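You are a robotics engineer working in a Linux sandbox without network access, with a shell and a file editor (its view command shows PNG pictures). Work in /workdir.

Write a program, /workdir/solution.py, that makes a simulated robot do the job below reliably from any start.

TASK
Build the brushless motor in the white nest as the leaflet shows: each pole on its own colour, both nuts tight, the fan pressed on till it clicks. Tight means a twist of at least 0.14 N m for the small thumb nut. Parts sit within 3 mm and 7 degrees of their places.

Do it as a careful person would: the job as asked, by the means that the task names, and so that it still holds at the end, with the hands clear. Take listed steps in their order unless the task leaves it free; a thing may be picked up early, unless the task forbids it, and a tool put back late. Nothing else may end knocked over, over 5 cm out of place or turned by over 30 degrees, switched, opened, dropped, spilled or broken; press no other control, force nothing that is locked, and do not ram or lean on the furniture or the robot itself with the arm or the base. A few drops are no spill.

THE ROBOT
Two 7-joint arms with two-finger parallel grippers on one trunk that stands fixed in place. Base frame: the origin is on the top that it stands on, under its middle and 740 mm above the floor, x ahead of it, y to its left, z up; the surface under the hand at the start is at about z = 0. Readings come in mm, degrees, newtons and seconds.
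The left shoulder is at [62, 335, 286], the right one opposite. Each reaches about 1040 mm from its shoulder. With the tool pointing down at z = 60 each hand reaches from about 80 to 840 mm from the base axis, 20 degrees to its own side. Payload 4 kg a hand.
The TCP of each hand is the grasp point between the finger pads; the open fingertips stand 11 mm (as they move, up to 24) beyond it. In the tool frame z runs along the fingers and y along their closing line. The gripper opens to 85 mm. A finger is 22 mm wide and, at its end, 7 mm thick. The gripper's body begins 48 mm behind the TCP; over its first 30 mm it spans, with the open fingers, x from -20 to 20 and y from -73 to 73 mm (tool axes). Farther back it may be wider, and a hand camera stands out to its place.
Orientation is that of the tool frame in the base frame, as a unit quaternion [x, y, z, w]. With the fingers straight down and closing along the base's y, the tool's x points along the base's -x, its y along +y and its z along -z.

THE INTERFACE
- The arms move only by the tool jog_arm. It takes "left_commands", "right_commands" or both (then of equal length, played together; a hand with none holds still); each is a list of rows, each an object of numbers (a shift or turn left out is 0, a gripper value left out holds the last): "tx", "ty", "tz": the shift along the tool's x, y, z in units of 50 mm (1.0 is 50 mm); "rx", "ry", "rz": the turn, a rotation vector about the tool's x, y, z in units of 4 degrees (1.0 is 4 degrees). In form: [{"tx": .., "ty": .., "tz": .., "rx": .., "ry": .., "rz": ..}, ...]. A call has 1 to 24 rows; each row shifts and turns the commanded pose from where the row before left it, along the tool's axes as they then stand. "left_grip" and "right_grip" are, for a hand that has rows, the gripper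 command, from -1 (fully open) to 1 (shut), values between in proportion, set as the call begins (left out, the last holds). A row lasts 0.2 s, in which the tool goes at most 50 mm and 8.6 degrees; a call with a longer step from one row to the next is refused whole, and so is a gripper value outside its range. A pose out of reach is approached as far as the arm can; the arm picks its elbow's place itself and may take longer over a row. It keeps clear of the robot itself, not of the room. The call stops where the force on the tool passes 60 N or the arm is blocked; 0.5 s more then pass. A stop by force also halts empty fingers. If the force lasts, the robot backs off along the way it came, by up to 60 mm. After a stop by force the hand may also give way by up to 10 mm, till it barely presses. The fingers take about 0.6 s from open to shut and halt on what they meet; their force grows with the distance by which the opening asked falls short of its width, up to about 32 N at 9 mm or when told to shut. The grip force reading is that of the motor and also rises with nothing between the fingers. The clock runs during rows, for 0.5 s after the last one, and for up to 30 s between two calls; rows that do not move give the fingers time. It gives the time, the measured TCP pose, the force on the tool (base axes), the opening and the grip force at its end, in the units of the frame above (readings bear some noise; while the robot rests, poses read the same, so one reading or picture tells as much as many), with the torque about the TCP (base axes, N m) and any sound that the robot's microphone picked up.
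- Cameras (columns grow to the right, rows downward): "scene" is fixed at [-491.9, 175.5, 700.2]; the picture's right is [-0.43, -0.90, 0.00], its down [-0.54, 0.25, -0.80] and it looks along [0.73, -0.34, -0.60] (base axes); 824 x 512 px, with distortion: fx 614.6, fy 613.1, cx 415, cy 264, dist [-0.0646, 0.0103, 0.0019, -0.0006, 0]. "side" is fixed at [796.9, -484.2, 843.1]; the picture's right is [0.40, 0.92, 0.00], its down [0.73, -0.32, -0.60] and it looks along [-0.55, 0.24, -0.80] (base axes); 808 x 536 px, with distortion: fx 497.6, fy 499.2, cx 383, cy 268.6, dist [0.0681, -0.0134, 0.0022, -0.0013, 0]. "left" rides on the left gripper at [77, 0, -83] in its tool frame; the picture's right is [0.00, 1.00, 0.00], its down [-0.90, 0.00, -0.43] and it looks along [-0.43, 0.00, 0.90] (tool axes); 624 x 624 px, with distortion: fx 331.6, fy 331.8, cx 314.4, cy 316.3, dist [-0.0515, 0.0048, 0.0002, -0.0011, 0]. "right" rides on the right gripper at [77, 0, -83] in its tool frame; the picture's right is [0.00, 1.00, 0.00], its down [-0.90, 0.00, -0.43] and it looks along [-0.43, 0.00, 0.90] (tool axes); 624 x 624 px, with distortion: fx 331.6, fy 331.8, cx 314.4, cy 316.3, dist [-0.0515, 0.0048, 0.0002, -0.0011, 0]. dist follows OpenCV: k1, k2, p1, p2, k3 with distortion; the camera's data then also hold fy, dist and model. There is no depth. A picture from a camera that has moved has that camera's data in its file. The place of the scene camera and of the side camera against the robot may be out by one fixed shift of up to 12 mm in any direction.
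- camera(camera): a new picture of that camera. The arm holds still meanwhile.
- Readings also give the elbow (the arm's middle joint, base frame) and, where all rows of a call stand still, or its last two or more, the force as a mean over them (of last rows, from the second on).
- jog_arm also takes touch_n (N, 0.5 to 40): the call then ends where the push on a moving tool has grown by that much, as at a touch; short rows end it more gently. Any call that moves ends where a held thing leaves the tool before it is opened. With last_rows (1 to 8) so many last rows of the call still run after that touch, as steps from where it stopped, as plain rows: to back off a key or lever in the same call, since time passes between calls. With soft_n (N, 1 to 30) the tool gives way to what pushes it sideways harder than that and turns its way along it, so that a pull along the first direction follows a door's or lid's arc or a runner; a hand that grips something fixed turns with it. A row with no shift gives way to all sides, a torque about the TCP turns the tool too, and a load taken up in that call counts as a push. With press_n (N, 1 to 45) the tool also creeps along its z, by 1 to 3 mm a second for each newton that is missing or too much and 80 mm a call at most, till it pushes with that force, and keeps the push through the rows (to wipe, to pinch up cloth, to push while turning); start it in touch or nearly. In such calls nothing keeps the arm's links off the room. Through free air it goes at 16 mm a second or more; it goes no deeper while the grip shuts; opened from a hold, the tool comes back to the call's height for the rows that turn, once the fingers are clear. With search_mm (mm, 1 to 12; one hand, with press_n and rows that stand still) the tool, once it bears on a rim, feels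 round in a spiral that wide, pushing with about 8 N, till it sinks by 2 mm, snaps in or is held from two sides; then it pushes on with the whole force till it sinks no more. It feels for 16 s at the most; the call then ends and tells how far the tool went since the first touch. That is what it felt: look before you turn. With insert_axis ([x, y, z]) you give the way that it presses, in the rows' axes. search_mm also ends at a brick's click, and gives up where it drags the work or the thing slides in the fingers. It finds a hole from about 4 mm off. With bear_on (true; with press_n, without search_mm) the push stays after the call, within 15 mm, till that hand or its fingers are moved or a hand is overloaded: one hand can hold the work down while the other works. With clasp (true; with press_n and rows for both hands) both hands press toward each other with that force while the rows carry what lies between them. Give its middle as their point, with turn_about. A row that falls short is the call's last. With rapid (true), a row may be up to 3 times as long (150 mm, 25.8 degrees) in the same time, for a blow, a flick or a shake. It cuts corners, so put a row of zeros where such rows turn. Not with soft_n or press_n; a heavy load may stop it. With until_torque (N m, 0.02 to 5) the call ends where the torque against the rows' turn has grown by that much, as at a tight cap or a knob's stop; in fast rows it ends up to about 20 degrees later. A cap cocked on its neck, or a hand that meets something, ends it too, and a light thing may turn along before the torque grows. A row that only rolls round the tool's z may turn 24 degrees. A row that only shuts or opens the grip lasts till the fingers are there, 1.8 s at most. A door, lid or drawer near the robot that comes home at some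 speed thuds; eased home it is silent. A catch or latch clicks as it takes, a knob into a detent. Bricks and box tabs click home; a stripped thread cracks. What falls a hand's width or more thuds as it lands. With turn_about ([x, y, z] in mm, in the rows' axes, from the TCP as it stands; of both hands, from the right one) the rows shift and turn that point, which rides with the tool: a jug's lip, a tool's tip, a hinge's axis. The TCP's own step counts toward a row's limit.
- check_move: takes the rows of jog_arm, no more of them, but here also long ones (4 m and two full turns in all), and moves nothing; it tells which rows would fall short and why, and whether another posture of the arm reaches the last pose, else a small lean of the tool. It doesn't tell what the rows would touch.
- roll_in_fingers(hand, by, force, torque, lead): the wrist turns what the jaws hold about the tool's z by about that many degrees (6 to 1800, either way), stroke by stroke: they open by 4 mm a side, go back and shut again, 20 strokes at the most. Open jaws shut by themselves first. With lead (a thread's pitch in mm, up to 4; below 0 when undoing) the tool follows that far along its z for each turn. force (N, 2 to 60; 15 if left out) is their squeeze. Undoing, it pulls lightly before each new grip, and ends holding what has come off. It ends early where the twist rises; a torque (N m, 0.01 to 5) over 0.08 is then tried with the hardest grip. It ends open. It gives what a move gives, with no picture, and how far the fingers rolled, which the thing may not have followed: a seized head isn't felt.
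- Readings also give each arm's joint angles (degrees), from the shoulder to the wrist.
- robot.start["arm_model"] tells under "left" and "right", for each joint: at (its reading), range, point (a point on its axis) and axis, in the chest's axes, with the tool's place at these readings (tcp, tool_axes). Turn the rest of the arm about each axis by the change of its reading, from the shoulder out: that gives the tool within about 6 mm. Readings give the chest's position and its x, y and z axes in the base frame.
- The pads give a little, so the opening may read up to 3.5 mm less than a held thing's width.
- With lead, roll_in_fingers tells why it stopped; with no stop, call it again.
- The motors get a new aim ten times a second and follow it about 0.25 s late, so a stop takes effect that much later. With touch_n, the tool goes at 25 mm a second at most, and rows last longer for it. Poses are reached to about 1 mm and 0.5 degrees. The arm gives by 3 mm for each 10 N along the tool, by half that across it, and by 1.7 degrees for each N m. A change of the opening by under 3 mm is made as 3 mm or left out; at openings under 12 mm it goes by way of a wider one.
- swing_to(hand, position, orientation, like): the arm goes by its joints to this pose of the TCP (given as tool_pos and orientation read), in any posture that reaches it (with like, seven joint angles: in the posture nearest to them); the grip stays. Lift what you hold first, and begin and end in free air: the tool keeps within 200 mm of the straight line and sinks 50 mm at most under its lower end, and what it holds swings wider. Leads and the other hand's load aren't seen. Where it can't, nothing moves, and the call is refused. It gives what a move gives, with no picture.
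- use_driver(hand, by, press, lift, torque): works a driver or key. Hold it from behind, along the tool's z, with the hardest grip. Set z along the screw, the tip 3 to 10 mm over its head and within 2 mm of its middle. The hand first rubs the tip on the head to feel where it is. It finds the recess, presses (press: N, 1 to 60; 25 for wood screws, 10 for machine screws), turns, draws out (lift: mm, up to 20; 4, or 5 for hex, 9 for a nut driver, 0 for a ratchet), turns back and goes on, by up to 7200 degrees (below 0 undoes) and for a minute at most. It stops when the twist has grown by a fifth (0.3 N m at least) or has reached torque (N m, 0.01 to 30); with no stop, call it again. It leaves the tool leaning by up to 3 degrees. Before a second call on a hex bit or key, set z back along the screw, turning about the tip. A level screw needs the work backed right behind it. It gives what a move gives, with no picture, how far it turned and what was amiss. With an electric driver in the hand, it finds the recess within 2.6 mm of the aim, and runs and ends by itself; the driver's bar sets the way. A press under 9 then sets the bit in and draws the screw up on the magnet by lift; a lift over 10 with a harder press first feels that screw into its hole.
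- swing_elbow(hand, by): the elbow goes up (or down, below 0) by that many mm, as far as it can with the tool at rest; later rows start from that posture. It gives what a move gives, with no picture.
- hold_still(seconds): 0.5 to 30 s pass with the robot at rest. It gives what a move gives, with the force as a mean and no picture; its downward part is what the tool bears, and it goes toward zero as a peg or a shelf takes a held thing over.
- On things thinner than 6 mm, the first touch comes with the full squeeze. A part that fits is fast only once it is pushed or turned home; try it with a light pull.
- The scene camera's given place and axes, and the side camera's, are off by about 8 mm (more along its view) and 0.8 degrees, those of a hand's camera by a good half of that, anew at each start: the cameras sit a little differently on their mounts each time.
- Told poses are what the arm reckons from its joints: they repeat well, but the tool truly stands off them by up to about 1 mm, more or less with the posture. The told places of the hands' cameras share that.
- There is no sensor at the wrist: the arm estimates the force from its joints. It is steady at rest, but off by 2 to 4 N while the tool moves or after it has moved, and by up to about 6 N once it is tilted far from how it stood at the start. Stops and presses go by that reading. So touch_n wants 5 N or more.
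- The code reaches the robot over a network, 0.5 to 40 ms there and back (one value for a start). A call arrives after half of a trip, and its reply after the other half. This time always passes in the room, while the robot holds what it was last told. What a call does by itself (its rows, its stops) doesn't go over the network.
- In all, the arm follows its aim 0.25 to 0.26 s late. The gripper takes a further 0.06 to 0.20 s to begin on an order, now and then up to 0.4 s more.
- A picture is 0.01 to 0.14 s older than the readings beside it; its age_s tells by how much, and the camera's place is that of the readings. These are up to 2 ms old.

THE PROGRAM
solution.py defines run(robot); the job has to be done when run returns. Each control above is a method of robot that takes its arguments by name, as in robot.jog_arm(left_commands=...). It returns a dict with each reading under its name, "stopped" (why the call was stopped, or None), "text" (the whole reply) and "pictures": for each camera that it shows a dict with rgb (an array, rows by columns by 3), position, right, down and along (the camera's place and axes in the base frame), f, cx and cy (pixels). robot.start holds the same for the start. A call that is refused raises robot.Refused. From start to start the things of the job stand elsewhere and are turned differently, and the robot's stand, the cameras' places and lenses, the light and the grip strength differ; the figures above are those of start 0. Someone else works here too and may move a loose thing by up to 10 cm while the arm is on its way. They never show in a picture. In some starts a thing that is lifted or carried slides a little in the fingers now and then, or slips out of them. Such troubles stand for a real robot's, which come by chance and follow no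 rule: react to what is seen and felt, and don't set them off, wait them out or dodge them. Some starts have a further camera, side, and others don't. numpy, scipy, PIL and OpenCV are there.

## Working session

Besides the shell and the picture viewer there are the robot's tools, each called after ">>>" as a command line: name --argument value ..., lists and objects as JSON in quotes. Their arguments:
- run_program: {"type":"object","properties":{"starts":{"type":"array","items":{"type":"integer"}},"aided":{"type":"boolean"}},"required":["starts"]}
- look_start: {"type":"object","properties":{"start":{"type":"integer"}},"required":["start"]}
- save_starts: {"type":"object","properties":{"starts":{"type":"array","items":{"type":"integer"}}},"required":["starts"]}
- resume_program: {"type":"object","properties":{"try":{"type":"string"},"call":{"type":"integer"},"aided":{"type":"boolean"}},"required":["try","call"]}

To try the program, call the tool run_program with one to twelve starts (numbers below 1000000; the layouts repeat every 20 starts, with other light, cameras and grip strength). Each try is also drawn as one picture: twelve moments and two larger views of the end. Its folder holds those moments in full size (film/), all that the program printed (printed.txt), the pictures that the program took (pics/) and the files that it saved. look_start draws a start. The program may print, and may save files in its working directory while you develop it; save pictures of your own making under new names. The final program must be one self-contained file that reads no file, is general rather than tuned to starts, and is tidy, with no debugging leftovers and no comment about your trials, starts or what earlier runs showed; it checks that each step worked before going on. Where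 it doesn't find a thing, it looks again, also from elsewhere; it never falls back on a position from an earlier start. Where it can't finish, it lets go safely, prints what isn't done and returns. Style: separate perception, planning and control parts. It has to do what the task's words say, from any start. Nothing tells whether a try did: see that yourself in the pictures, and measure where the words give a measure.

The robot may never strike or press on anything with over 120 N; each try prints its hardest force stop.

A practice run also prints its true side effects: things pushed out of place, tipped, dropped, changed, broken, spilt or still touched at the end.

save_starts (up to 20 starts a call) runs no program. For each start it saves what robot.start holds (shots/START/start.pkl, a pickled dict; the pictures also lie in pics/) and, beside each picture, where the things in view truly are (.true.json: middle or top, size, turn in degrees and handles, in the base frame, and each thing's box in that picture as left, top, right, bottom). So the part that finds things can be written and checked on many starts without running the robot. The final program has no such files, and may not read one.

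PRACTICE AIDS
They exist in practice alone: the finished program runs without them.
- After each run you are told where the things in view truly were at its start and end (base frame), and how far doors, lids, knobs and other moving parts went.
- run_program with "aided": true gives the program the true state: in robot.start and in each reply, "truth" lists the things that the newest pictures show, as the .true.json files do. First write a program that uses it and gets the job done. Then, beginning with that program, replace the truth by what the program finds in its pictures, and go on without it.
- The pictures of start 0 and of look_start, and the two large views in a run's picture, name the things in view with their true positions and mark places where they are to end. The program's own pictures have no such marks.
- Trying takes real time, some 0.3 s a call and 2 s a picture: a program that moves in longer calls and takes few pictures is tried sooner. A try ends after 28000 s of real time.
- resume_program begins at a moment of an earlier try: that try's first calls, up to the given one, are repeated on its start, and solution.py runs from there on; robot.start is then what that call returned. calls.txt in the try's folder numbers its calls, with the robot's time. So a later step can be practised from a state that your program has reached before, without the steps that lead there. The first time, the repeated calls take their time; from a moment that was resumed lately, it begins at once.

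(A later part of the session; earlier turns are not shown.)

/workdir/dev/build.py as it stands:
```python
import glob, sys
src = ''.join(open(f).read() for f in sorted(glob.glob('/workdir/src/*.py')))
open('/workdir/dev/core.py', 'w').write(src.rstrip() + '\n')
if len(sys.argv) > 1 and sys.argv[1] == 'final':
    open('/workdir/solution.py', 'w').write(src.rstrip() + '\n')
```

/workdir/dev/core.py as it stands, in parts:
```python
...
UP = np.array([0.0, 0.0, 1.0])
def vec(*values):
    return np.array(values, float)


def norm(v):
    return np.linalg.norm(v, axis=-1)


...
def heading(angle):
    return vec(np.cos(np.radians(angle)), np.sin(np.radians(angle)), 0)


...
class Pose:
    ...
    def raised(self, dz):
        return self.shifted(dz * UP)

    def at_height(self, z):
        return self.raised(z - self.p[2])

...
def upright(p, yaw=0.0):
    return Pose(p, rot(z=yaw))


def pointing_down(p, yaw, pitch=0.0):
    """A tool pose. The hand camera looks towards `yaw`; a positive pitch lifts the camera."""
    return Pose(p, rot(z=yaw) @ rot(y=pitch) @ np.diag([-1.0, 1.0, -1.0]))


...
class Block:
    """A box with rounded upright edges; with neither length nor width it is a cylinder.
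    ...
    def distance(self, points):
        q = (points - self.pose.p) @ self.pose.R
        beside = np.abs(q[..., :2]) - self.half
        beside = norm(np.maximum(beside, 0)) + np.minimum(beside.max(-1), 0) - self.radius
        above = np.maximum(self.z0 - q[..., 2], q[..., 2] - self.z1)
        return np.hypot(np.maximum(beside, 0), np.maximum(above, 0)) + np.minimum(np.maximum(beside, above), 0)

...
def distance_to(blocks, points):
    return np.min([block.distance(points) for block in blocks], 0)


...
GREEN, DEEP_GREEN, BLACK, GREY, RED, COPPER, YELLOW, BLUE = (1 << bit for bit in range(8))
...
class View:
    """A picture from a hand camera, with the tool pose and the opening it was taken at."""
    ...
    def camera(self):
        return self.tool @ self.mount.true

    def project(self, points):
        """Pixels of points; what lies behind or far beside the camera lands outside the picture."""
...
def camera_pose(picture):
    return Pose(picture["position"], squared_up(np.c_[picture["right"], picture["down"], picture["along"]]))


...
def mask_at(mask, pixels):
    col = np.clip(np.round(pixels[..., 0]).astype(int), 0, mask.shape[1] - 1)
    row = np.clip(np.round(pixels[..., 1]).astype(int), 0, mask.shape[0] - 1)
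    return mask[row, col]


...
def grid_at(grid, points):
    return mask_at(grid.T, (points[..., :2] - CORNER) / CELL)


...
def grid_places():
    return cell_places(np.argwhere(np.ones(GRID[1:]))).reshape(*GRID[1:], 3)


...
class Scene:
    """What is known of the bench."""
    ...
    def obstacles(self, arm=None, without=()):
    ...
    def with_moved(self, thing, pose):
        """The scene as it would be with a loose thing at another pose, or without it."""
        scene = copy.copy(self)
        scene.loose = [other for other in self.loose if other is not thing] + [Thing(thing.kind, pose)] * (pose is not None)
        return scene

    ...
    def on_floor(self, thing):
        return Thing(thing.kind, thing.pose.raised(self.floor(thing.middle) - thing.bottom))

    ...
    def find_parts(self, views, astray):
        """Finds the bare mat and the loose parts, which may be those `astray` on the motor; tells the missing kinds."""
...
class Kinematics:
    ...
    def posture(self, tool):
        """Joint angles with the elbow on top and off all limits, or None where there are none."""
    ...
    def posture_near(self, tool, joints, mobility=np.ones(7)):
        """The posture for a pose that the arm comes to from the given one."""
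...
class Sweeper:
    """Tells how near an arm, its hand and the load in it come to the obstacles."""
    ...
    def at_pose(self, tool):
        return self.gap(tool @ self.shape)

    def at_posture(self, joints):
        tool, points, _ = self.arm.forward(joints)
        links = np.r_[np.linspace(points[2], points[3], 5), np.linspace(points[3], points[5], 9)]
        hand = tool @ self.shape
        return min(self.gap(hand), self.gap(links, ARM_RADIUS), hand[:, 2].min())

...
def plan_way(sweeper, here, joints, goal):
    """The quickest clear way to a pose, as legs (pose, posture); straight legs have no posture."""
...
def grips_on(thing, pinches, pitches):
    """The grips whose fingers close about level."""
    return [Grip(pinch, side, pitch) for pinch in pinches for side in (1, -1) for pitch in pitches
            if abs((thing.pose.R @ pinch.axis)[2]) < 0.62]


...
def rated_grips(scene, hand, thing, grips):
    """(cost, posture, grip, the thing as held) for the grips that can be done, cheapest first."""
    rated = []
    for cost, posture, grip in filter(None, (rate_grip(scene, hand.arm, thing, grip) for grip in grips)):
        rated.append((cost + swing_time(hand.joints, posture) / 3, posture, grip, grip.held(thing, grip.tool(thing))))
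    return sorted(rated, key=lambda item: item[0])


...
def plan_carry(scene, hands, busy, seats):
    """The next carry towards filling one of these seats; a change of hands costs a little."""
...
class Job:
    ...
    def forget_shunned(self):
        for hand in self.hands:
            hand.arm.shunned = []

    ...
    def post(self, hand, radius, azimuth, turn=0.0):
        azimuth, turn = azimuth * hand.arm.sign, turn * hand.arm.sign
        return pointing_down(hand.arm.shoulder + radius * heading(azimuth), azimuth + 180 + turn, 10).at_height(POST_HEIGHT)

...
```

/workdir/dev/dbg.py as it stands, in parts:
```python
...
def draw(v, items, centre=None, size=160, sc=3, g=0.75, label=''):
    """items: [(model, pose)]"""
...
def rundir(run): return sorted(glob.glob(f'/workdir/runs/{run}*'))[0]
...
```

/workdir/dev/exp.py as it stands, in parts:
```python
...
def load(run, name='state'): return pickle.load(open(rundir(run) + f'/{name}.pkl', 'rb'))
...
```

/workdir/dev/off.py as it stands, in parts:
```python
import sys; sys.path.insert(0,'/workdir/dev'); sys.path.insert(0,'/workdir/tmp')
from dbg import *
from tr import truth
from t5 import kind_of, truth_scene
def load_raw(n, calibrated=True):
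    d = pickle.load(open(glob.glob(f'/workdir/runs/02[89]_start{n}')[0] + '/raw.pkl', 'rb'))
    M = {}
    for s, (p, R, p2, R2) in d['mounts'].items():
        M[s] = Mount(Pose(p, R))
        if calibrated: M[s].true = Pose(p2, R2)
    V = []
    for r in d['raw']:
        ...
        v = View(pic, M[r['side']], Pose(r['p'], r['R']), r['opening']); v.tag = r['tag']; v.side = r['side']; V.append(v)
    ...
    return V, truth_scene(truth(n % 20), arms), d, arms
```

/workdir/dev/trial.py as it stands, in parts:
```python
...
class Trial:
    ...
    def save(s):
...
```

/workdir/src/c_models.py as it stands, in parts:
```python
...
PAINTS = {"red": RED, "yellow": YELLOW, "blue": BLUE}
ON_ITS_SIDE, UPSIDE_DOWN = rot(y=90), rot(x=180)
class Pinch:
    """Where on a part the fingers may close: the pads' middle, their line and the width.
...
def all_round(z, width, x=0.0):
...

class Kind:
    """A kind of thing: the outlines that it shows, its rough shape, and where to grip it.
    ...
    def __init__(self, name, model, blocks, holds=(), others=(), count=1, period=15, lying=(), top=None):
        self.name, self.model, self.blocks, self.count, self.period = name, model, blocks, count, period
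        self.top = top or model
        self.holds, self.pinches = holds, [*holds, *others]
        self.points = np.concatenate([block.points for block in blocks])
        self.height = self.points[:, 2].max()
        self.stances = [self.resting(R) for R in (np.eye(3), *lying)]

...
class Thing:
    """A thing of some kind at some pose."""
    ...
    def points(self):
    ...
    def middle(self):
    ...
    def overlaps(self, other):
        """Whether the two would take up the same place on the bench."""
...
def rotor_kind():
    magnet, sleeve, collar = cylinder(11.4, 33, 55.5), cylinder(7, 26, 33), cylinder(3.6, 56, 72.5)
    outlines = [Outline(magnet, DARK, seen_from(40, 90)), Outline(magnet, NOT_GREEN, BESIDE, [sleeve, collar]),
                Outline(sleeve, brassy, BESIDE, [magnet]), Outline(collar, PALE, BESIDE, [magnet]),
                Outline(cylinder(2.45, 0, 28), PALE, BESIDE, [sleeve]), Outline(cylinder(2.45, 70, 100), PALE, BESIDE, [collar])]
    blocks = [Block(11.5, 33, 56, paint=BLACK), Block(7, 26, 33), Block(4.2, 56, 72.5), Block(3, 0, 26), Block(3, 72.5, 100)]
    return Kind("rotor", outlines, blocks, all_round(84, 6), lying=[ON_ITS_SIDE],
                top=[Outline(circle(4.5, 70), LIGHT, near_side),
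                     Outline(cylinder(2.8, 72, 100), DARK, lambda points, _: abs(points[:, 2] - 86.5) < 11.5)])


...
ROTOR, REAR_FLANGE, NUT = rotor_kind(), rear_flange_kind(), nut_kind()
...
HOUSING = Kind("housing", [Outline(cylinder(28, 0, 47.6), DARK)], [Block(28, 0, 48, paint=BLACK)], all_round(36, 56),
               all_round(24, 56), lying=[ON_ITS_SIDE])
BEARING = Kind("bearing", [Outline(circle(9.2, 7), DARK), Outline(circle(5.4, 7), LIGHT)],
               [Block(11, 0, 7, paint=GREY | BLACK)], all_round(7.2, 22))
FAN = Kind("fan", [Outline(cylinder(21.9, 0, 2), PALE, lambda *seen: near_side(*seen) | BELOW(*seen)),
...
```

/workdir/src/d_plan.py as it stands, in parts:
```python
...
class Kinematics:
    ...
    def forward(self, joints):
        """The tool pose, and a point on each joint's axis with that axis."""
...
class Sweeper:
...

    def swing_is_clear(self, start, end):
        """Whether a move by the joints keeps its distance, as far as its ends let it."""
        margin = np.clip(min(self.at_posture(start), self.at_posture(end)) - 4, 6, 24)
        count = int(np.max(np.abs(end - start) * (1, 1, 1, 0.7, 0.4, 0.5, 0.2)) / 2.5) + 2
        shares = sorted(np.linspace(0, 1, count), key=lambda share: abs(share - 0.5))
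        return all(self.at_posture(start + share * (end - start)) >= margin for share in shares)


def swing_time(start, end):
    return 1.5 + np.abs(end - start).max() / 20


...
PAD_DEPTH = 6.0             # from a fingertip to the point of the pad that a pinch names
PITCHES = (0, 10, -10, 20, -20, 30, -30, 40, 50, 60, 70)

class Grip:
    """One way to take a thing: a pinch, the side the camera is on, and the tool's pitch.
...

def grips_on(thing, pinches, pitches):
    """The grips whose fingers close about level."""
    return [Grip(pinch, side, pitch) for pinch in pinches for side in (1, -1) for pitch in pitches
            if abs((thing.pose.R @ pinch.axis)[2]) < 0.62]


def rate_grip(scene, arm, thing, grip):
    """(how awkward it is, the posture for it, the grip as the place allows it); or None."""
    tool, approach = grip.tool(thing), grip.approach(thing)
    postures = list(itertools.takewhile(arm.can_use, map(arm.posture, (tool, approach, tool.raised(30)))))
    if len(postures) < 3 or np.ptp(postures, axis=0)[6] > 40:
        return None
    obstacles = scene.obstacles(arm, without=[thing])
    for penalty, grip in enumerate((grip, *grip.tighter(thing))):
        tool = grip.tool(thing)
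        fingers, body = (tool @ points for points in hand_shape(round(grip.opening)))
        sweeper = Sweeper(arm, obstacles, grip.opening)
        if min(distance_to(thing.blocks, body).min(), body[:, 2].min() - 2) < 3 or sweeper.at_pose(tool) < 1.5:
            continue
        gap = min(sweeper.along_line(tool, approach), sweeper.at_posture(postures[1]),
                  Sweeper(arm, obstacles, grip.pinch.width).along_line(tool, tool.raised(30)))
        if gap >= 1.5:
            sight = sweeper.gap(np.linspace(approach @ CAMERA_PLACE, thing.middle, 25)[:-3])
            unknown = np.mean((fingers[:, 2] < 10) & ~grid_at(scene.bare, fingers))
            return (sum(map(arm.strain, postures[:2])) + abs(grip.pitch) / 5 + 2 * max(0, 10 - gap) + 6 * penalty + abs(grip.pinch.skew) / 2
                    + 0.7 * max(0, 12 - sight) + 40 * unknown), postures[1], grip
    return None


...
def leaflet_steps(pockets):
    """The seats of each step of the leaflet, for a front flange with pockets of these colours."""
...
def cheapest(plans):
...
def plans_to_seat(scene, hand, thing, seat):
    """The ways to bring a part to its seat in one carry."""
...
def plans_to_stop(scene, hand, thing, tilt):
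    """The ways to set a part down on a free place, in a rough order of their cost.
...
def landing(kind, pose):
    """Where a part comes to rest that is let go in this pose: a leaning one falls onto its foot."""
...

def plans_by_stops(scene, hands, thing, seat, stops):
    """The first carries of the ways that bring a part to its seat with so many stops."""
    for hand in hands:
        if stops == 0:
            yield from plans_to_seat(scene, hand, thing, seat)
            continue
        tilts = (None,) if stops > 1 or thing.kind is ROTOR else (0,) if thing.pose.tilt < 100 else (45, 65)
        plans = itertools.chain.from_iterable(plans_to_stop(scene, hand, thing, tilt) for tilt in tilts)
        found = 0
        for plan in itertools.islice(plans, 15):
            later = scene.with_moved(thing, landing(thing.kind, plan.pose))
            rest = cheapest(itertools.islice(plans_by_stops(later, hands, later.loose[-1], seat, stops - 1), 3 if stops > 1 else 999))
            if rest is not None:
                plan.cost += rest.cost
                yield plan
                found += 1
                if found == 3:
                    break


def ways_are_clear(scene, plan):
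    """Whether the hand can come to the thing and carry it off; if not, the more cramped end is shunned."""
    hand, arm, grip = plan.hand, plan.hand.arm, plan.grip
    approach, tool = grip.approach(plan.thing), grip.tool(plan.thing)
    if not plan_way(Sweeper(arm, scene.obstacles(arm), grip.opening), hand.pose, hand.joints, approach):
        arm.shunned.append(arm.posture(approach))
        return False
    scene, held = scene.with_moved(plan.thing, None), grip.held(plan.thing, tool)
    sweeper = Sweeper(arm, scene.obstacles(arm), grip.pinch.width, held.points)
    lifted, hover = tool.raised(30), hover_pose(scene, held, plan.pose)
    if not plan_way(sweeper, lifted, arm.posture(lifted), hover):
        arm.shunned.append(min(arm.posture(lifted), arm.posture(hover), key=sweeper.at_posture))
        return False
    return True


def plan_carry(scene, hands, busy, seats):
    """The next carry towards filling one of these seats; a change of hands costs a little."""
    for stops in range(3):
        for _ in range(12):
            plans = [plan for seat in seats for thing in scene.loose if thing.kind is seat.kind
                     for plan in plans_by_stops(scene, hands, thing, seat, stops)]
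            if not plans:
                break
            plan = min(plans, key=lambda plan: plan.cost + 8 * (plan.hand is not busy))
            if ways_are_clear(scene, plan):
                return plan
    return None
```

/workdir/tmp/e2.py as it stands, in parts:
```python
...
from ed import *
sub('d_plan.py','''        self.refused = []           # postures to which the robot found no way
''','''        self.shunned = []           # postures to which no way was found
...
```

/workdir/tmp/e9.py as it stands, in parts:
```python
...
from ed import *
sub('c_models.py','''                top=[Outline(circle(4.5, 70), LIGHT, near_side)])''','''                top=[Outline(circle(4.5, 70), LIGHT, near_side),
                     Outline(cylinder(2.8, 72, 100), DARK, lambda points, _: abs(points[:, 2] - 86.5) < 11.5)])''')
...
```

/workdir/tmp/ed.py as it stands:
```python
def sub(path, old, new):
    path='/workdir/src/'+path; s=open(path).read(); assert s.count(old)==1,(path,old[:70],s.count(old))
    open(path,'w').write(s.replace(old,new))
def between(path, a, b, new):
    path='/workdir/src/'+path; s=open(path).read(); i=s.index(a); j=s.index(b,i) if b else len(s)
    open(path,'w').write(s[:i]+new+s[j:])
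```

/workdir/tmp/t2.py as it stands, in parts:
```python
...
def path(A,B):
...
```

```bash
cd /workdir
show(){ awk -v a="$2" -v n="$3" 'index($0,a)&&!f{f=1} f&&c++<n' runs/039_start$1/log.txt | cut -c1-140; echo; }; show 163 "FOUND connection ring" 24; show 164 "FOUND fan" 22; show 163 "FOUND thumb nut [([476" 14; show 163 "FOUND blue pole" 30
```

```text
FOUND connection ring [([271.0, 196.0, 5.0], 0)] truth [([271.0, 196.0, 6.0], 180, 168.0), ([151.0, -219.0, 4.0], 0, -83.0)]
--- 644 t1677 connection ring r [271. 196.   5.] pitch 0 w48/64 c5
    652 look connection ring: [-0.8  0.6 11.7] 180deg s0.96 l560 truth-est [ 1.2 -0.3  0.9] dyaw 0 tilt 180
--- 652 t1702 connection ring r [270. 196.   5.] -> stop [430.  60.  12.] tilt 180 pitch 0 w48/64 c56
    655 look connection ring: [ 0.2 -0.1  0.2] 178deg s0.94 l561 truth-est [ 1.  -0.2  0.7] dyaw 0 tilt 180
--- 655 t1733 connection ring r [270. 196.   5.] -> stop [430.  60.  11.] tilt 180 pitch 0 w48/64 c59
    658 look connection ring: [0.1 0.1 0.1] 178deg s0.94 l562 truth-est [ 1.  -0.2  0.6] dyaw 0 tilt 180
--- 658 t1765 connection ring r [270. 196.   5.] -> stop [430.  60.  12.] tilt 180 pitch 0 w48/64 c64
    661 look connection ring: [-0.3 -0.3  0. ] 177deg s0.95 l558 truth-est [1.3 0.  0.5] dyaw 0 tilt 180
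--- 661 t1797 connection ring r [270. 196.   5.] -> stop [430.  60.  12.] tilt 180 pitch 0 w48/64 c57
    664 look connection ring: [0.  0.2 0.1] 177deg s0.93 l560 truth-est [ 1.3 -0.2  0.5] dyaw 0 tilt 180
--- 664 t1829 connection ring r [270. 196.   6.] -> stop [430.  60.  12.] tilt 180 pitch 0 w48/64 c61
    667 look connection ring: [ 0.2 -0.   0.1] 177deg s0.93 l560 truth-est [ 1.1 -0.1  0.4] dyaw 0 tilt 180
--- 667 t1861 connection ring r [270. 196.   6.] -> stop [430.  60.  12.] tilt 180 pitch 0 w48/64 c58
    670 look connection ring: [-0.  0.  0.] 179deg s0.92 l560 truth-est [ 1.2 -0.1  0.4] dyaw 0 tilt 180
--- 670 t1893 connection ring r [270. 196.   6.] -> stop [430.  60.  12.] tilt 180 pitch 0 w48/64 c56
    673 look connection ring: [-0. -0. -0.] 180deg s0.94 l560 truth-est [ 1.2 -0.1  0.4] dyaw 0 tilt 180
--- 673 t1925 connection ring r [270. 196.   6.] -> stop [430.  60.  12.] tilt 180 pitch 0 w48/64 c56
    676 look connection ring: [ 0.1 -0.   0. ] 180deg s0.93 l561 truth-est [ 1.1 -0.1  0.4] dyaw 0 tilt 180
--- 676 t1956 connection ring r [270. 196.   6.] -> stop [430.  60.  12.] tilt 180 pitch 0 w48/64 c56
    679 look connection ring: [-0.1 -0.   0. ] 180deg s0.91 l561 truth-est [ 1.2 -0.1  0.4] dyaw 0 tilt 180
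PRINT 679 the connection ring would not come into a good grip
FREE 679
parts 719 missing [] lying [('housing', array([89., 21., 28.])), ('thumb nut', array([ 476., -421.,   10.])), ('rotor', array([ 70., 161.,  

FOUND fan [([196.0, 76.0, 8.0], 180)] truth [([196.0, 76.0, 8.0], 180, 106.0)]
--- 743 t1672 fan r [196.  76.   8.] -> stop [130. 180.  15.] tilt 180 pitch 0 w44/60 c43
    746 look fan: [-0.9  0.   0.6] 179deg s0.97 l315 truth-est [ 0.9  0.1 -0.4] dyaw 0 tilt 180
--- 746 t1707 fan r [195.  76.   8.] -> stop [130. 180.  15.] tilt 180 pitch 0 w44/60 c41
    749 look fan: [-0.3 -0.2  0.3] 179deg s0.97 l314 truth-est [ 1.1  0.4 -0.8] dyaw 0 tilt 180
--- 749 t1739 fan r [195.  76.   9.] -> stop [130. 180.  15.] tilt 180 pitch 0 w44/60 c42
    752 look fan: [0.3 0.5 0.3] 179deg s0.97 l310 truth-est [ 0.8 -0.1 -1.1] dyaw 0 tilt 180
--- 752 t1771 fan r [195.  76.   9.] -> stop [130. 180.  15.] tilt 180 pitch 0 w44/60 c43
    755 look fan: [-0.1 -0.2  0.2] 180deg s0.97 l312 truth-est [ 0.9  0.  -1.2] dyaw 0 tilt 180
--- 755 t1802 fan r [195.  76.   9.] -> stop [130. 180.  15.] tilt 180 pitch 0 w44/60 c43
    758 look fan: [-0.   0.   0.1] 180deg s0.97 l312 truth-est [ 0.9  0.  -1.3] dyaw 0 tilt 180
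--- 758 t1834 fan r [195.  76.   9.] -> stop [130. 180.  15.] tilt 180 pitch 0 w44/60 c42
    761 look fan: [-0. -0.  0.] 180deg s0.98 l312 truth-est [ 0.9  0.  -1.3] dyaw 0 tilt 180
--- 761 t1866 fan r [195.  76.   9.] -> stop [130. 180.  15.] tilt 180 pitch 0 w44/60 c42
    764 look fan: [-0.1  0.   0.1] 180deg s0.97 l312 truth-est [ 1.   0.  -1.4] dyaw 0 tilt 180
--- 764 t1898 fan r [195.  76.   9.] -> stop [130. 180.  15.] tilt 180 pitch 0 w44/60 c42
    767 look fan: [-0. -0.  0.] 180deg s0.98 l312 truth-est [ 1.1  0.  -1.4] dyaw 0 tilt 180
--- 767 t1929 fan r [195.  76.   9.] -> stop [130. 180.  15.] tilt 180 pitch 0 w44/60 c42
    770 look fan: [0.  0.1 0. ] 180deg s0.97 l312 truth-est [ 1.  -0.1 -1.4] dyaw 0 tilt 180
--- 770 t1961 fan r [195.  76.   9.] -> stop [130. 180.  15.] tilt 180 pitch 0 w44/60 c43
    773 look fan: [0. 0. 0.] 180deg s0.97 l312 truth-est [ 1.  -0.1 -1.4] dyaw 0 tilt 180
PRINT 773 the fan would not come into a good grip

FOUND thumb nut [([476.0, -420.0, 10.0], 90)] truth [([150.0, -317.0, 7.0], 0, 26.0), ([475.0, -421.0, 10.0], 90, -98.0)]
--- 208 t510 thumb nut r [ 476. -420.   10.] -> stop [ 410. -360.    0.] tilt 0 pitch -20 w20/36 c34
    214 look thumb nut: [11.8  6.1  0. ] 130deg s0.57 l122 truth-est [-1.9 -1.1  0.2] dyaw 0 tilt 90
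--- 214 t555 thumb nut r [ 477. -420.   10.] -> stop [ 410. -360.    0.] tilt 0 pitch -20 w20/36 c36
    218 look thumb nut: [-11.8  -5.5  -0. ] 116deg s0.66 l118 truth-est [-0.4  0.4  0.2] dyaw 0 tilt 90
--- 218 t571 thumb nut r [ 475. -421.   10.] -> stop [ 410. -360.    0.] tilt 0 pitch -20 w20/36 c33
    221 look thumb nut: [13.7  4.9  0. ] 126deg s0.67 l122 truth-est [-3.  -1.3  0.2] dyaw 0 tilt 90
--- 221 t585 thumb nut r [ 478. -420.   10.] -> stop [ 410. -360.    0.] tilt 0 pitch -20 w20/36 c36
    225 look thumb nut: [-13.7  -4.4  -0. ] 126deg s0.66 l118 truth-est [-0.5 -0.1  0.2] dyaw 0 tilt 90
--- 225 t600 thumb nut r [ 475. -421.   10.] -> stop [ 410. -360.    0.] tilt 0 pitch -20 w20/36 c33
    229 look thumb nut: [13.5  4.2  0. ] 127deg s0.65 l120 truth-est [-2.7 -1.2  0.1] dyaw 0 tilt 90
--- 229 t616 thumb nut r [ 478. -420.   10.] -> stop [ 410. -360.    0.] tilt 0 pitch -20 w20/36 c36
    233 look thumb nut: [ -3.8 -12.6  -0. ] 123deg s0.62 l120 truth-est [-2.8  0.6  0.2] dyaw 0 tilt 90
--- 233 t632 thumb nut r [ 478. -422.   10.] -> stop [ 410. -360.    0.] tilt 0 pitch -20 w20/36 c32

FOUND blue pole [([369.0, 17.0, 6.0], 90)] truth [([369.0, 17.0, 6.0], 90, -169.0), ([304.0, -342.0, 18.0], 0, 43.0)]
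--- 1317 t3918 blue pole r [369.  17.   6.] -> stop [ 437. -112.    6.] tilt 90 pitch -30 w36/52 c56
    1321 look blue pole: [-1.4  0.7  0. ] 5deg s0.85 l98 truth-est [-0.3 -1.3  0.1] dyaw 0 tilt 90
    1327 width 36.1
    1328 measure_load blue pole: [-0.1 -0.   0. ] -1.2deg s0.44 l40
    1331 measure_load blue pole: [0.  0.  0.8] -1.6deg s0.48 l40
    1335 feel hit [ 455.7 -105.7   25.5] F[2. 3. 0.]
--- 1338 t3968 blue pole l [ 450. -100.    6.] -> stop [ 450. -100.    0.] tilt 0 pitch -20 w24/40 c21
    1345 look blue pole: [ 1.7 -2.3  0. ] 10deg s0.87 l130 truth-est [-0.4  1.2  0.1] dyaw 0 tilt 90
--- 1345 t3992 blue pole l [ 449. -100.    6.] -> stop [ 450. -100.    0.] tilt 0 pitch -20 w24/40 c20
    1348 look blue pole: [ 0.3 -0.  -0. ] 1deg s0.89 l130 truth-est [-0.6  1.   0.1] dyaw 0 tilt 90
    1354 width 21.6
    1355 measure_load blue pole: [ 1.1 -0.1  0. ] 1.5deg s0.16 l162
    1359 measure_load blue pole: [ 0.  -0.  -1.1] 1.4deg s0.16 l158
    1363 feel hit [ 430.  -111.7   29.2] F[3. 0. 6.]
--- 1366 t4025 blue pole r [ 450. -100.   18.] pitch 0 w12/28 c5
--- 1366 t4025 blue pole r [ 450. -100.   18.] pitch 0 w12/28 c5
--- 1366 t4025 blue pole r [ 450. -100.   18.] pitch 0 w12/28 c5
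--- 1366 t4025 blue pole r [ 450. -100.   18.] pitch 0 w12/28 c5
--- 1366 t4025 blue pole r [ 450. -100.   18.] pitch 0 w12/28 c5
--- 1366 t4025 blue pole r [ 450. -100.   18.] pitch 0 w12/28 c5
--- 1366 t4025 blue pole r [ 450. -100.   18.] pitch 0 w12/28 c5
PRINT 1366 the blue pole would not come into a good grip
FREE 1366
Traceback (most recent call last):
  File "/workdir/dev/trial.py", line 102, in go
    try: (f or s.job.build)()
         ~~~~~~~~~~~~~~~~~~^^
  File "/workdir/dev/drops.py", line 51, in build
    for kind, twins in dropped: s.recover(kind, twins)
```

```bash
cd /workdir && ls runs/039_start164 runs/039_start164/pics | head -24; cat runs/039_start164/pics/$(ls runs/039_start164/pics | grep json | sed -n 20p); echo; ls runs/039_start164/st | tr '\n' ' '; du -sh runs; df -h . | tail -1; tail -12 runs/039_start163/moves.txt | cut -c1-170; head -3 runs/039_start164/calls.txt | cut -c1-300
```

```text
runs/039_start164:
log.txt
moves.txt
pics
printed.txt
solution.py
st

runs/039_start164/pics:
000_left.json
000_left.png
000_right.json
000_right.png
000_scene.json
000_scene.png
000_side.json
000_side.png
013_right.json
013_right.png
015_right.json
015_right.png
018_right.json
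018_right.png
021_right.json
{"position": [254.4, -11.6, 212.3], "right": [-0.823, 0.5679, 0.003], "down": [0.5141, 0.7428, 0.4287], "along": [0.2413, 0.3544, -0.9034], "f": 331.6, "cx": 314.4, "cy": 316.3, "fy": 331.8, "dist": [-0.0515, 0.0048, 0.0002, -0.0011, 0], "model": "radial", "age_s": 0.017}
111.pkl 149.pkl 189.pkl 227.pkl 267.pkl 324.pkl 335.pkl 347.pkl 359.pkl 374.pkl 391.pkl 407.pkl 446.pkl 484.pkl 524.pkl 562.pkl 574.pkl 585.pkl 622.pkl 633.pkl 670.pkl 689.pkl 69.pkl 703.pkl 743.pkl 773.pkl 812.pkl 83.pkl 845.pkl 883.pkl 97.pkl 9.7G	runs
/dev/vda        252G   12G   70G  15% /
1358 swing l  at [ 429.9 -112.    42.2] F [ 0.7 -1.3  3.8] w 21.6 t 4016.8  
1360 jog_a l  at [ 430.2 -111.7   36. ] F [ 0.6 -2.   2.4] w 21.6 t 4018.0  
1361 jog_a l  at [ 429.9 -111.9   34.2] F [-0.5 -1.1  3.3] w 21.6 t 4018.9  
1362 jog_a l  at [ 429.4 -111.6   32.5] F [-0.8 -0.5  3.9] w 21.6 t 4019.8  
1363 jog_a l {'touch_n': 6.0} at [ 430.  -111.7   29.2] F [2.8 0.2 5.6] w 21.6 t 4022.2 stopped in row 8 (left hand): the force on the tool changed by as much as was aske
1364 jog_a l  at [ 428.7 -111.6   30. ] F [-0.2  0.8  4.3] w 21.6 t 4023.1  
1365 jog_a l {'left_grip': 0.21} at [ 428.7 -111.7   30.1] F [-0.2  0.7  5. ] w 33.2 t 4024.2  
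1366 jog_a l  at [ 414.6 -120.6   36.2] F [0.5 0.1 3.4] w 33.2 t 4025.2  
1367 jog_a l  at [ 415.  -120.2   36. ] F [0.4 0.2 3.2] w 33.2 t 4056.2  
1368 jog_a l {'left_grip': 0.12} at [ 415.  -120.2   36. ] F [0.4 0.2 3.3] w 37.2 t 4057.3  
1369 jog_a l  at [ 411.4 -120.1  159.1] F [ 1.5 -1.   4.4] w 37.2 t 4059.8  
1370 jog_a l {'left_grip': 1.0} at [ 412.2 -120.5  158.4] F [ 1.7 -1.5  5.1] w 0.0 t 4061.1  head: cannot open 'runs/039_start164/calls.txt' for reading: No such file or directory
```

```bash
cd /workdir && cat > dev/old.py <<'E'
"""offline access to a practice run without shots.pkl"""
from drops import *
import json
def state(run, n): return pickle.load(open(rundir(run) + f'/st/{n}.pkl', 'rb'))['job']
def views_of(run, job, a, b, opening=0.0):
    out = []
    for f in sorted(glob.glob(rundir(run) + '/pics/*.json'), key=lambda f: int(os.path.basename(f).split('_')[0])):
        n, side = os.path.basename(f)[:-5].split('_')
        if a <= int(n) <= b and side in ('left', 'right'):
            pic = json.load(open(f)); pic['rgb'] = cv2.imread(f[:-5] + '.png')[..., ::-1].copy(); m = job.hands[side == 'right'].mount
            v = View(pic, m, camera_pose(pic) @ m.told.inv, opening); v.n = int(n); v.side = side; out.append(v)
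    return out
def seats_of(job, name): return [s for seats in job.steps for s in seats if s.kind.name == name]
E
cat > tmp/w8.py <<'E'
import sys; sys.path.insert(0,'/workdir/dev')
from old import *
job=state('039_start163',1366); h=job.hands[0]; sc=job.scene
print(h.joints,fmt(h.pose), h.arm.limits.T)
for dz in (0,123):
  pose=h.pose.raised(dz); j=h.arm.posture_near(pose,h.joints); print(dz,j)
  if j is None: j=h.joints
  sw=Sweeper(h.arm,sc.obstacles(h.arm),0); print(sw.at_pose(pose),sw.at_posture(j)); g=job.post(h,280,100); print(h.arm.posture(g)); legs=plan_way(sw,pose,j,g); print(legs and [l[1] for l in legs])
E
python3 tmp/w8.py; tail -25 runs/039_start163/log.txt | tail -12 | cut -c1-150
```

```text
[  81.1   75.9    2.1   65.5   60.6   85.  -143.4] [ 414.6 -120.6   36.2] yaw -150.1 tilt 69.96 [[-171. -122. -171.   12. -171. -113. -167.]
 [ 171.  122.  171.  141.  171.  113.  167.]]
0 [  81.1   75.9    2.1   65.5   60.6   85.  -143.4]
10.525626120279213 -4.020112438462064
[-100.32  -11.43    0.    111.2    -0.06   70.22    0.32]
None
123 [  81.05   62.56    1.87   70.28   60.7    89.21 -135.88]
49.598513897409006 -4.810728935953222
[-100.32  -11.43    0.    111.2    -0.06   70.22    0.32]
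None
    ~~~~~~~~^^^^^^
  File "/workdir/dev/core.py", line 1641, in use
    self.park(self.busy)
    ~~~~~~~~~^^^^^^^^^^^
  File "/workdir/dev/core.py", line 1636, in park
    hand.travel(self.scene, self.post(hand, 280, 100))
    ~~~~~~~~~~~^^^^^^^^^^^^^^^^^^^^^^^^^^^^^^^^^^^^^^^
  File "/workdir/dev/core.py", line 1544, in travel
    raise NoWay("no clear way was found")
core.NoWay: no clear way was found

END 1370 t4061 real 7790
```

```bash
cd /workdir && cat > tmp/w9.py <<'E'
import sys; sys.path.insert(0,'/workdir/dev')
from old import *
def topview(sc, thing, size=150):
    im=np.zeros((2*size,2*size,3),np.uint8); P=np.moveaxis(np.mgrid[size:-size:-1,size:-size:-1],0,-1); P=np.dstack([P+thing.middle[:2],np.zeros(P.shape[:2])])
    im[grid_at(sc.bare,P)]=(0,60,0)
    for z in (3,8,20,40,70):
        im[distance_to(sc.obstacles(without=[thing]),P+z*UP)<0]=90+2*z
    for z in (3,8,20): im[distance_to(thing.blocks,P+z*UP)<0]=(255,120,0)
    return im
if __name__=='__main__':
  ims=[]
  for run,n,name in [(164,111,'thumb nut'),(161,385,'rotor'),(177,262,'rotor'),(163,844,'housing'),(171,690,'housing'),(161,617,'connection ring'),(169,904,'fan')]:
    job=state(f'039_start{run}',n); sc=job.scene; job.forget_shunned()
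    th=[t for t in sc.loose if t.kind.name==name][0]; th.kind=ALL[name]
    g=[len(rated_grips(sc,h,th,grips_on(th,th.kind.pinches,PITCHES))) for h in job.hands]
    t0=time.time(); p=plan_carry(sc,job.hands,job.busy,seats_of(job,name))
    print(run,name,th.middle.round(),round(th.pose.tilt),'grips',g,p and (p.hand.side,p.grip.pitch,p.pose.p.round(),round(p.pose.tilt),round(p.cost)),f'{time.time()-t0:.0f}s',flush=True)
    ims.append(topview(sc,th))
  save(ims,4)
E
python3 tmp/w9.py
```

```text
164 thumb nut [178. -61.   7.] 0 grips [143, 107] ('right', 0, array([300.,  14.,  98.]), 0, 7) 5s
161 rotor [ 444. -111.   12.] 90 grips [0, 0] None 5s
177 rotor [361.  86.  11.] 90 grips [0, 0] None 9s
163 housing [89. 21. 28.] 90 grips [0, 0] None 4s
171 housing [219.  83.  28.] 90 grips [0, 0] None 3s
161 connection ring [264.  99.   5.] 180 grips [51, 111] None 25s
169 fan [353. 108.   8.] 180 grips [21, 30] None 22s
```

View /workdir/tmp/a.png

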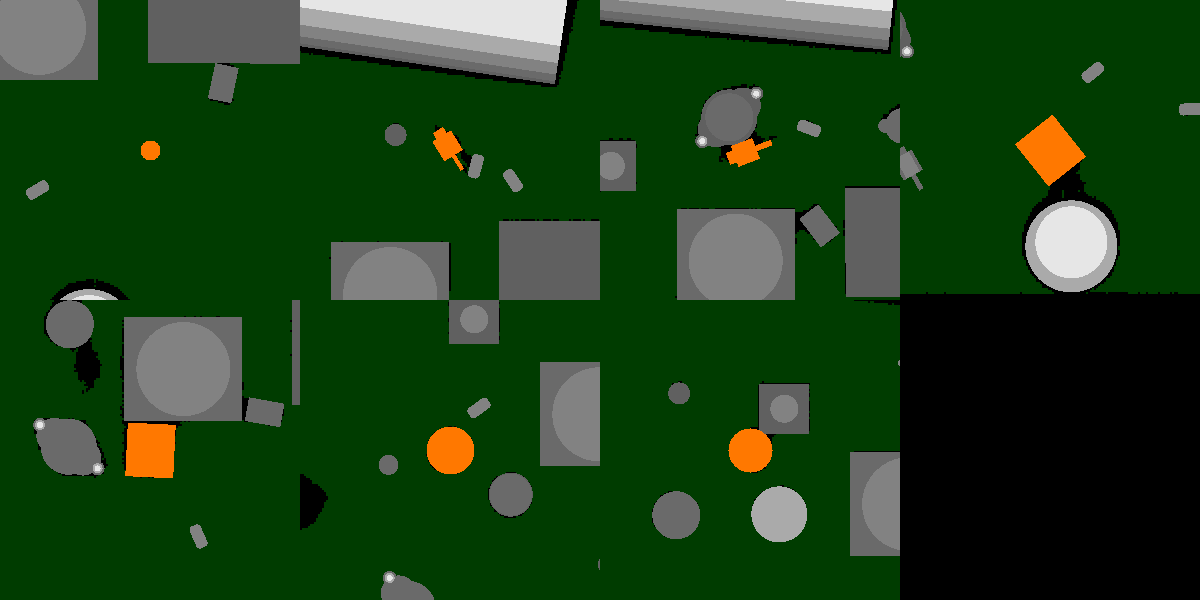

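```bash
cd /workdir && cp -r src tmp/src_before_drops && python3 - <<'E'
import sys; sys.path.insert(0,'tmp')
from ed import *
between('d_plan.py','    def swing_is_clear','def swing_time','''    def swing_is_clear(self, start, end):
        """Whether a move by the joints keeps its distance, as far as its ends let it; from a tight spot it must lead away."""
        first = self.at_posture(start)
        margin = np.clip(min(first, self.at_posture(end)) - 4, 6, 24)
        count = int(np.max(np.abs(end - start) * (1, 1, 1, 0.7, 0.4, 0.5, 0.2)) / 2.5) + 2
        shares = sorted(np.linspace(0, 1, count), key=lambda share: abs(share - 0.5))
        return all(self.at_posture(start + share * (end - start)) >= min(margin, first - 1 + 60 * share) for share in shares)


''')
sub('d_plan.py','PITCHES = (0, 10, -10, 20, -20, 30, -30, 40, 50, 60, 70)','PITCHES = (0, 10, -10, 20, -20, 30, -30, 40, -40, 50, 60, 70)')
between('d_plan.py','def plans_by_stops','def ways_are_clear','''def plans_to_turn_over(scene, hand, thing):
    """The ways to lay an upside-down part on its side or, if it is too flat, to lean it so that it falls onto its foot."""
    for tilt in (90,) if thing.kind.height > thing.kind.width / 2 and thing.pose.tilt > 135 else (50, 60, 70):
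        for plan in itertools.islice(plans_to_stop(scene, hand, thing, tilt), 4):
            plan.cost += tilt / 2
            yield plan


def plans_by_stops(scene, hands, thing, seat, stops):
    """The first carries of the ways that, after so many stops, bring a part to its seat or turn it over."""
    overturned = thing.pose.tilt > 100
    for hand in hands:
        if stops == 0:
            yield from plans_to_turn_over(scene, hand, thing) if overturned else plans_to_seat(scene, hand, thing, seat)
            continue
        found = 0
        for plan in itertools.islice(plans_to_stop(scene, hand, thing, None if stops > 1 or overturned or thing.kind is ROTOR else 0), 15):
            later = scene.with_moved(thing, plan.pose)
            rest = cheapest(itertools.islice(plans_by_stops(later, hands, later.loose[-1], seat, stops - 1), 3 if stops > 1 else 999))
            if rest is not None:
                plan.cost += rest.cost
                yield plan
                found += 1
                if found == 3:
                    break


''')
sub('c_models.py','''        self.height = self.points[:, 2].max()
''','''        self.height, self.width = self.points[:, 2].max(), np.ptp(self.points[:, 1])
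''')
sub('c_models.py','''blocks, all_round(84, 6), lying=[ON_ITS_SIDE],''','''blocks, all_round(84, 6), [*all_round(44.5, 23), *all_round(14, 6)], lying=[ON_ITS_SIDE],''')
sub('c_models.py','''               all_round(24, 56), lying=[ON_ITS_SIDE])''','''               [*all_round(24, 56), Pinch((-19, 0, 24), UP, 48)], lying=[ON_ITS_SIDE])''')
E
python3 dev/build.py; sed -i "s/th=\[t for t in sc.loose if t.kind.name==name\]\[0\]; th.kind=ALL\[name\]/c=[t for t in sc.loose if t.kind.name==name]; th=min(c,key=lambda t:norm(t.middle-sc.nest.p)); sc.loose=[t if t is th or t not in c else Thing(twin_kind(t.kind),t.pose) for t in sc.loose]/" tmp/w9.py; python3 tmp/w9.py
```

```text
164 thumb nut [178. -61.   7.] 0 grips [151, 116] ('right', 0, array([300.,  14.,  98.]), 0, 7) 5s
161 rotor [ 444. -111.   12.] 90 grips [120, 40] ('left', 0, array([513., 306.,  11.]), 90, 31) 83s
177 rotor [361.  86.  11.] 90 grips [0, 0] None 22s
163 housing [89. 21. 28.] 90 grips [6, 12] ('left', 10, array([414., 324.,  27.]), 90, 58) 69s
171 housing [219.  83.  28.] 90 grips [13, 14] ('left', 10, array([390., 333.,  27.]), 90, 45) 33s
161 connection ring [264.  99.   5.] 180 grips [56, 117] ('left', -40, array([  74., -136.,   21.]), 70, 59) 9s
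169 fan [353. 108.   8.] 180 grips [23, 31] ('left', -40, array([366., 286.,  20.]), 70, 83) 5s
```

```bash
cd /workdir
cat tmp/u13.py; python3 - <<'E'
import sys; sys.path.insert(0,'/workdir/dev')
from old import *
job=state('039_start164',149); sc=job.scene
for t in sc.loose:
    if 'nut' in t.kind.name:
        print(t.middle, t.kind is NUT,[len(rated_grips(sc,h,t,grips_on(t,t.kind.pinches,(0,)))) for h in job.hands], sorted(round(b.distance(t.points).min(),1) for b in sc.obstacles(without=[t]))[:3])
print(fmt(sc.nest), [(t.kind.name,t.middle.round()) for t in sc.loose if norm(t.middle-(236,116,7))<100])
E
```

```text
import sys,time,collections; sys.path.insert(0,'/workdir/dev')
from off import *
class H:
    def __init__(s,arm): s.arm=arm; s.joints=arm.posture(pointing_down(arm.shoulder+400*heading(-40*arm.sign),180-40*arm.sign).at_height(300)); s.pose=arm.forward(s.joints)[0]
for n in map(int,sys.argv[1:]):
  V,ts,d,arms=load_raw(n); S=[v for v in V if v.tag=='survey']
  sc=Scene(ts.shoulders); sc.nest,sc.leaflet=ts.nest,ts.leaflet
  miss=sc.find_parts(S,[]); hands=[H(a) for a in arms]; busy=hands[0]; out=f'{n} {[k.name for k in miss] or ""}'; T=0
  for k in miss: sc.loose+=[t for t in ts.loose if t.kind is k and not any(t.overlaps(o) for o in sc.loose)]
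  for step in leaflet_steps(list(PAINTS)):
    step=list(step)
    while step:
      t0=time.time(); p=plan_carry(sc,hands,busy,[q for q in step if not q.late] or step); dt=time.time()-t0; T+=dt
      if p is None: out+=f' | NONE {step[0].kind.name} {dt:.0f}s'; break
      busy=p.hand; seat=p.thing; p.final=p.seat
      if not p.final or p.cost>30: out+=f' | {seat.kind.name} {p.hand.arm.sign} {p.thing.middle[:2].astype(int)}->{p.pose.p[:2].astype(int)} t{p.pose.tilt:.0f} pitch{p.grip.pitch} w{p.grip.pinch.width}/{p.grip.opening:.0f} c{p.cost:.0f} {dt:.0f}s'
      if p.final: sc.loose.remove(p.thing); sc.seated[p.seat]=Thing(seat.kind,p.pose); step.remove(p.seat)
      sh=sum(len(a.shunned) for a in arms); out+=f' (shun {sh} {seat.kind.name})'*(sh>0)
      for a in arms: a.shunned=[]
      p.thing.pose=landing(seat.kind,p.pose)
  print(out,f'[{T:.0f}s]',flush=True)
[236.4  116.09   6.58] True [0, 0] [np.float64(2.1), np.float64(3.9), np.float64(14.6)]
[177.86 -61.78   6.5 ] True [23, 22] [np.float64(67.0), np.float64(70.4), np.float64(77.2)]
[300.25  50.06   0.  ] yaw 90.0 tilt 0.00 [('thumb nut', array([236., 116.,   7.])), ('connection ring', array([252., 148.,   7.]))]
```

```bash
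cd /workdir && python3 - <<'E'
import sys; sys.path.insert(0,'tmp')
from ed import *
between('d_plan.py','def grips_on','def rate_grip','''def grips_on(thing, pinches, pitches):
    """The grips whose fingers close about level; a round part offers one that is quite so."""
    slope = 0.62 if thing.kind.period > 30 else 0.14
    return [Grip(pinch, side, pitch) for pinch in pinches for side in (1, -1) for pitch in pitches
            if abs((thing.pose.R @ pinch.axis)[2]) < slope]


''')
sub('d_plan.py','''        found = 0
        for plan in itertools.islice(plans_to_stop(scene, hand, thing, None if stops > 1 or overturned or thing.kind is ROTOR else 0), 15):
''','''        found, tilt = 0, 90 if thing.kind is ROTOR else None if stops > 1 or overturned else 0
        for plan in itertools.islice(plans_to_stop(scene, hand, thing, tilt), 15):
''')
between('d_plan.py','def plan_carry',None,'''def plans_to_make_room(scene, hands, thing):
    """The carries that take a loose neighbour away from a thing; the nearer it is, the better."""
    for other, hand in itertools.product(scene.loose, hands):
        gap = distance_to(other.blocks, thing.points).min()
        if other is not thing and gap < 40 and not (other.kind is ROTOR and other.stands):
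            for plan in itertools.islice(plans_to_stop(scene, hand, other, None), 1):
                plan.cost += 3 * gap
                yield plan


def plan_carry(scene, hands, busy, seats):
    """The next carry towards filling one of these seats; a change of hands costs a little."""
    wanted = [(thing, seat) for seat in seats for thing in scene.loose if thing.kind is seat.kind]
    for stops in (0, 1, 2, None):
        for _ in range(12):
            plans = [plan for thing, seat in wanted for plan in
                     (plans_to_make_room(scene, hands, thing) if stops is None else plans_by_stops(scene, hands, thing, seat, stops))]
            if not plans:
                break
            plan = min(plans, key=lambda plan: plan.cost + 8 * (plan.hand is not busy))
            if ways_are_clear(scene, plan):
                return plan
    return None


''')
sub('c_models.py','''[Block(11, 0, 7, paint=GREY | BLACK)], all_round(7.2, 22))''','''[Block(11, 0, 7, paint=GREY | BLACK)], all_round(7.2, 22), lying=[ON_ITS_SIDE])''')
E
python3 dev/build.py
cat > tmp/mc.py <<'E'
"""offline: can the planner bring a fallen part to its seat?"""
import sys,time; sys.path.insert(0,'/workdir/dev')
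from off import *
import trial
class H:
    def __init__(s,arm): s.arm=arm; s.side='l' if arm.sign>0 else 'r'; s.joints=arm.posture(pointing_down(arm.shoulder+400*heading(-40*arm.sign),180-40*arm.sign).at_height(300)); s.pose=arm.forward(s.joints)[0]
def scene(n):
    f=f'/workdir/tmp/scene{n}.pkl'
    if not os.path.exists(f):
        V,ts,d,arms=load_raw(n); sc=Scene(ts.shoulders); sc.nest,sc.leaflet=ts.nest,ts.leaflet
        for k in sc.find_parts([v for v in V if v.tag=='survey'],[]): sc.loose+=[t for t in ts.loose if t.kind is k and not any(t.overlaps(o) for o in sc.loose)]
        pickle.dump((sc,arms),open(f,'wb'))
    return pickle.load(open(f,'rb'))
def case(seed):
    rng=np.random.default_rng(seed); sc,arms=scene(60+seed%20); steps=leaflet_steps(list(PAINTS)); order=[s for st in steps for s in sorted(st,key=lambda s:s.late)]
    k=rng.choice([0,1,4,6,7,7,8,8,9,9,10,11,12,13,14,14]); seat=order[k]
    for s in order[:k+1]:
        th=next(t for t in sc.loose if t.kind is s.kind); sc.loose.remove(th)
        sc.bare|=distance_to(th.blocks,grid_places()+(th.bottom+2)*UP)<25
        if s is not seat: sc.seated[s]=Thing(s.kind,sc.nest@s.pose)
    sc.loose=[Thing(trial.copy.copy(t.kind) and twin(t.kind),t.pose) if t.kind is seat.kind else t for t in sc.loose]
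    st=seat.kind.stances; st=st[rng.integers(1,len(st))] if rng.random()<.85 or seat.kind is ROTOR else st[0]
    p=th.middle+rng.uniform(0,.7)*(sc.nest.p-th.middle)+rng.normal(0,60,3); p[2]=0; yaw=rng.uniform(0,360); way=heading(rng.uniform(0,360))
    obs=[b for b in sc.obstacles() if b.z1>4.5]
    for _ in range(300):
        t=sc.on_floor(Thing(seat.kind,upright(p,yaw)@st))
        if t.bottom<5 and distance_to(obs,t.points).min()>0.3 and distance_to(t.blocks,np.concatenate([b.points for b in obs])).min()>0.3: break
        p=p+way
    sc.loose.append(t); return sc,[H(a) for a in arms],seat,t
def twin(kind):
    k=Kind.__new__(Kind); k.__dict__.update(kind.__dict__); return k
if __name__=='__main__':
  for seed in eval(sys.argv[1]):
    sc,hands,seat,t=case(seed); busy=hands[0]; out=f'{seat.kind.name} {t.middle[:2].astype(int)} t{t.pose.tilt:.0f}'; t0=time.time(); ok='LONG'
    for _ in range(7):
        p=plan_carry(sc,hands,busy,[seat])
        if p is None: ok='NONE'; break
        busy=p.hand; out+=f' | {"" if p.thing.kind is seat.kind else p.thing.kind.name} {p.hand.side} p{p.grip.pitch} w{p.grip.pinch.width} t{p.pose.tilt:.0f}'
        if p.seat: ok='ok'; break
        p.thing.pose=landing(p.thing.kind,p.pose)
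    print(ok,seed,out,f'[{time.time()-t0:.0f}s]',flush=True)
E
export OMP_NUM_THREADS=1 OPENBLAS_NUM_THREADS=1; nohup python3 tmp/mc.py "range(0,160)" > tmp/mc.txt 2>&1 &
cat > tmp/w10.py <<'E'
import sys; sys.path.insert(0,'/workdir/dev')
from old import *
ims=[]
def row(run,n,a,b,c,size,k=6):
    job=state(f'039_start{run}',n); vs=[v for v in views_of(f'039_start{run}',job,a,b) if mask_at(v.clear,v.project(vec(*c)[None])).all()]
    vs.sort(key=lambda v:norm(v.camera.p-c)); r=[draw(v,[],c,size,200/size,label=f'{run} {v.n}') for v in vs[:k]]
    ims.extend(r+[np.zeros((200,200,3),np.uint8)]*(k-len(r)))
row(164,446,407,446,(402,-13,11),40); row(171,448,410,448,(519,77,11),40)
row(163,246,210,246,(475,-421,10),80); row(169,247,212,247,(395,-209,10),80)
row(171,221,185,221,(294,142,11),130); row(161,901,862,901,(165,70,10),150)
save(ims,6)
E
python3 tmp/w10.py
```

```text
(no output)
```

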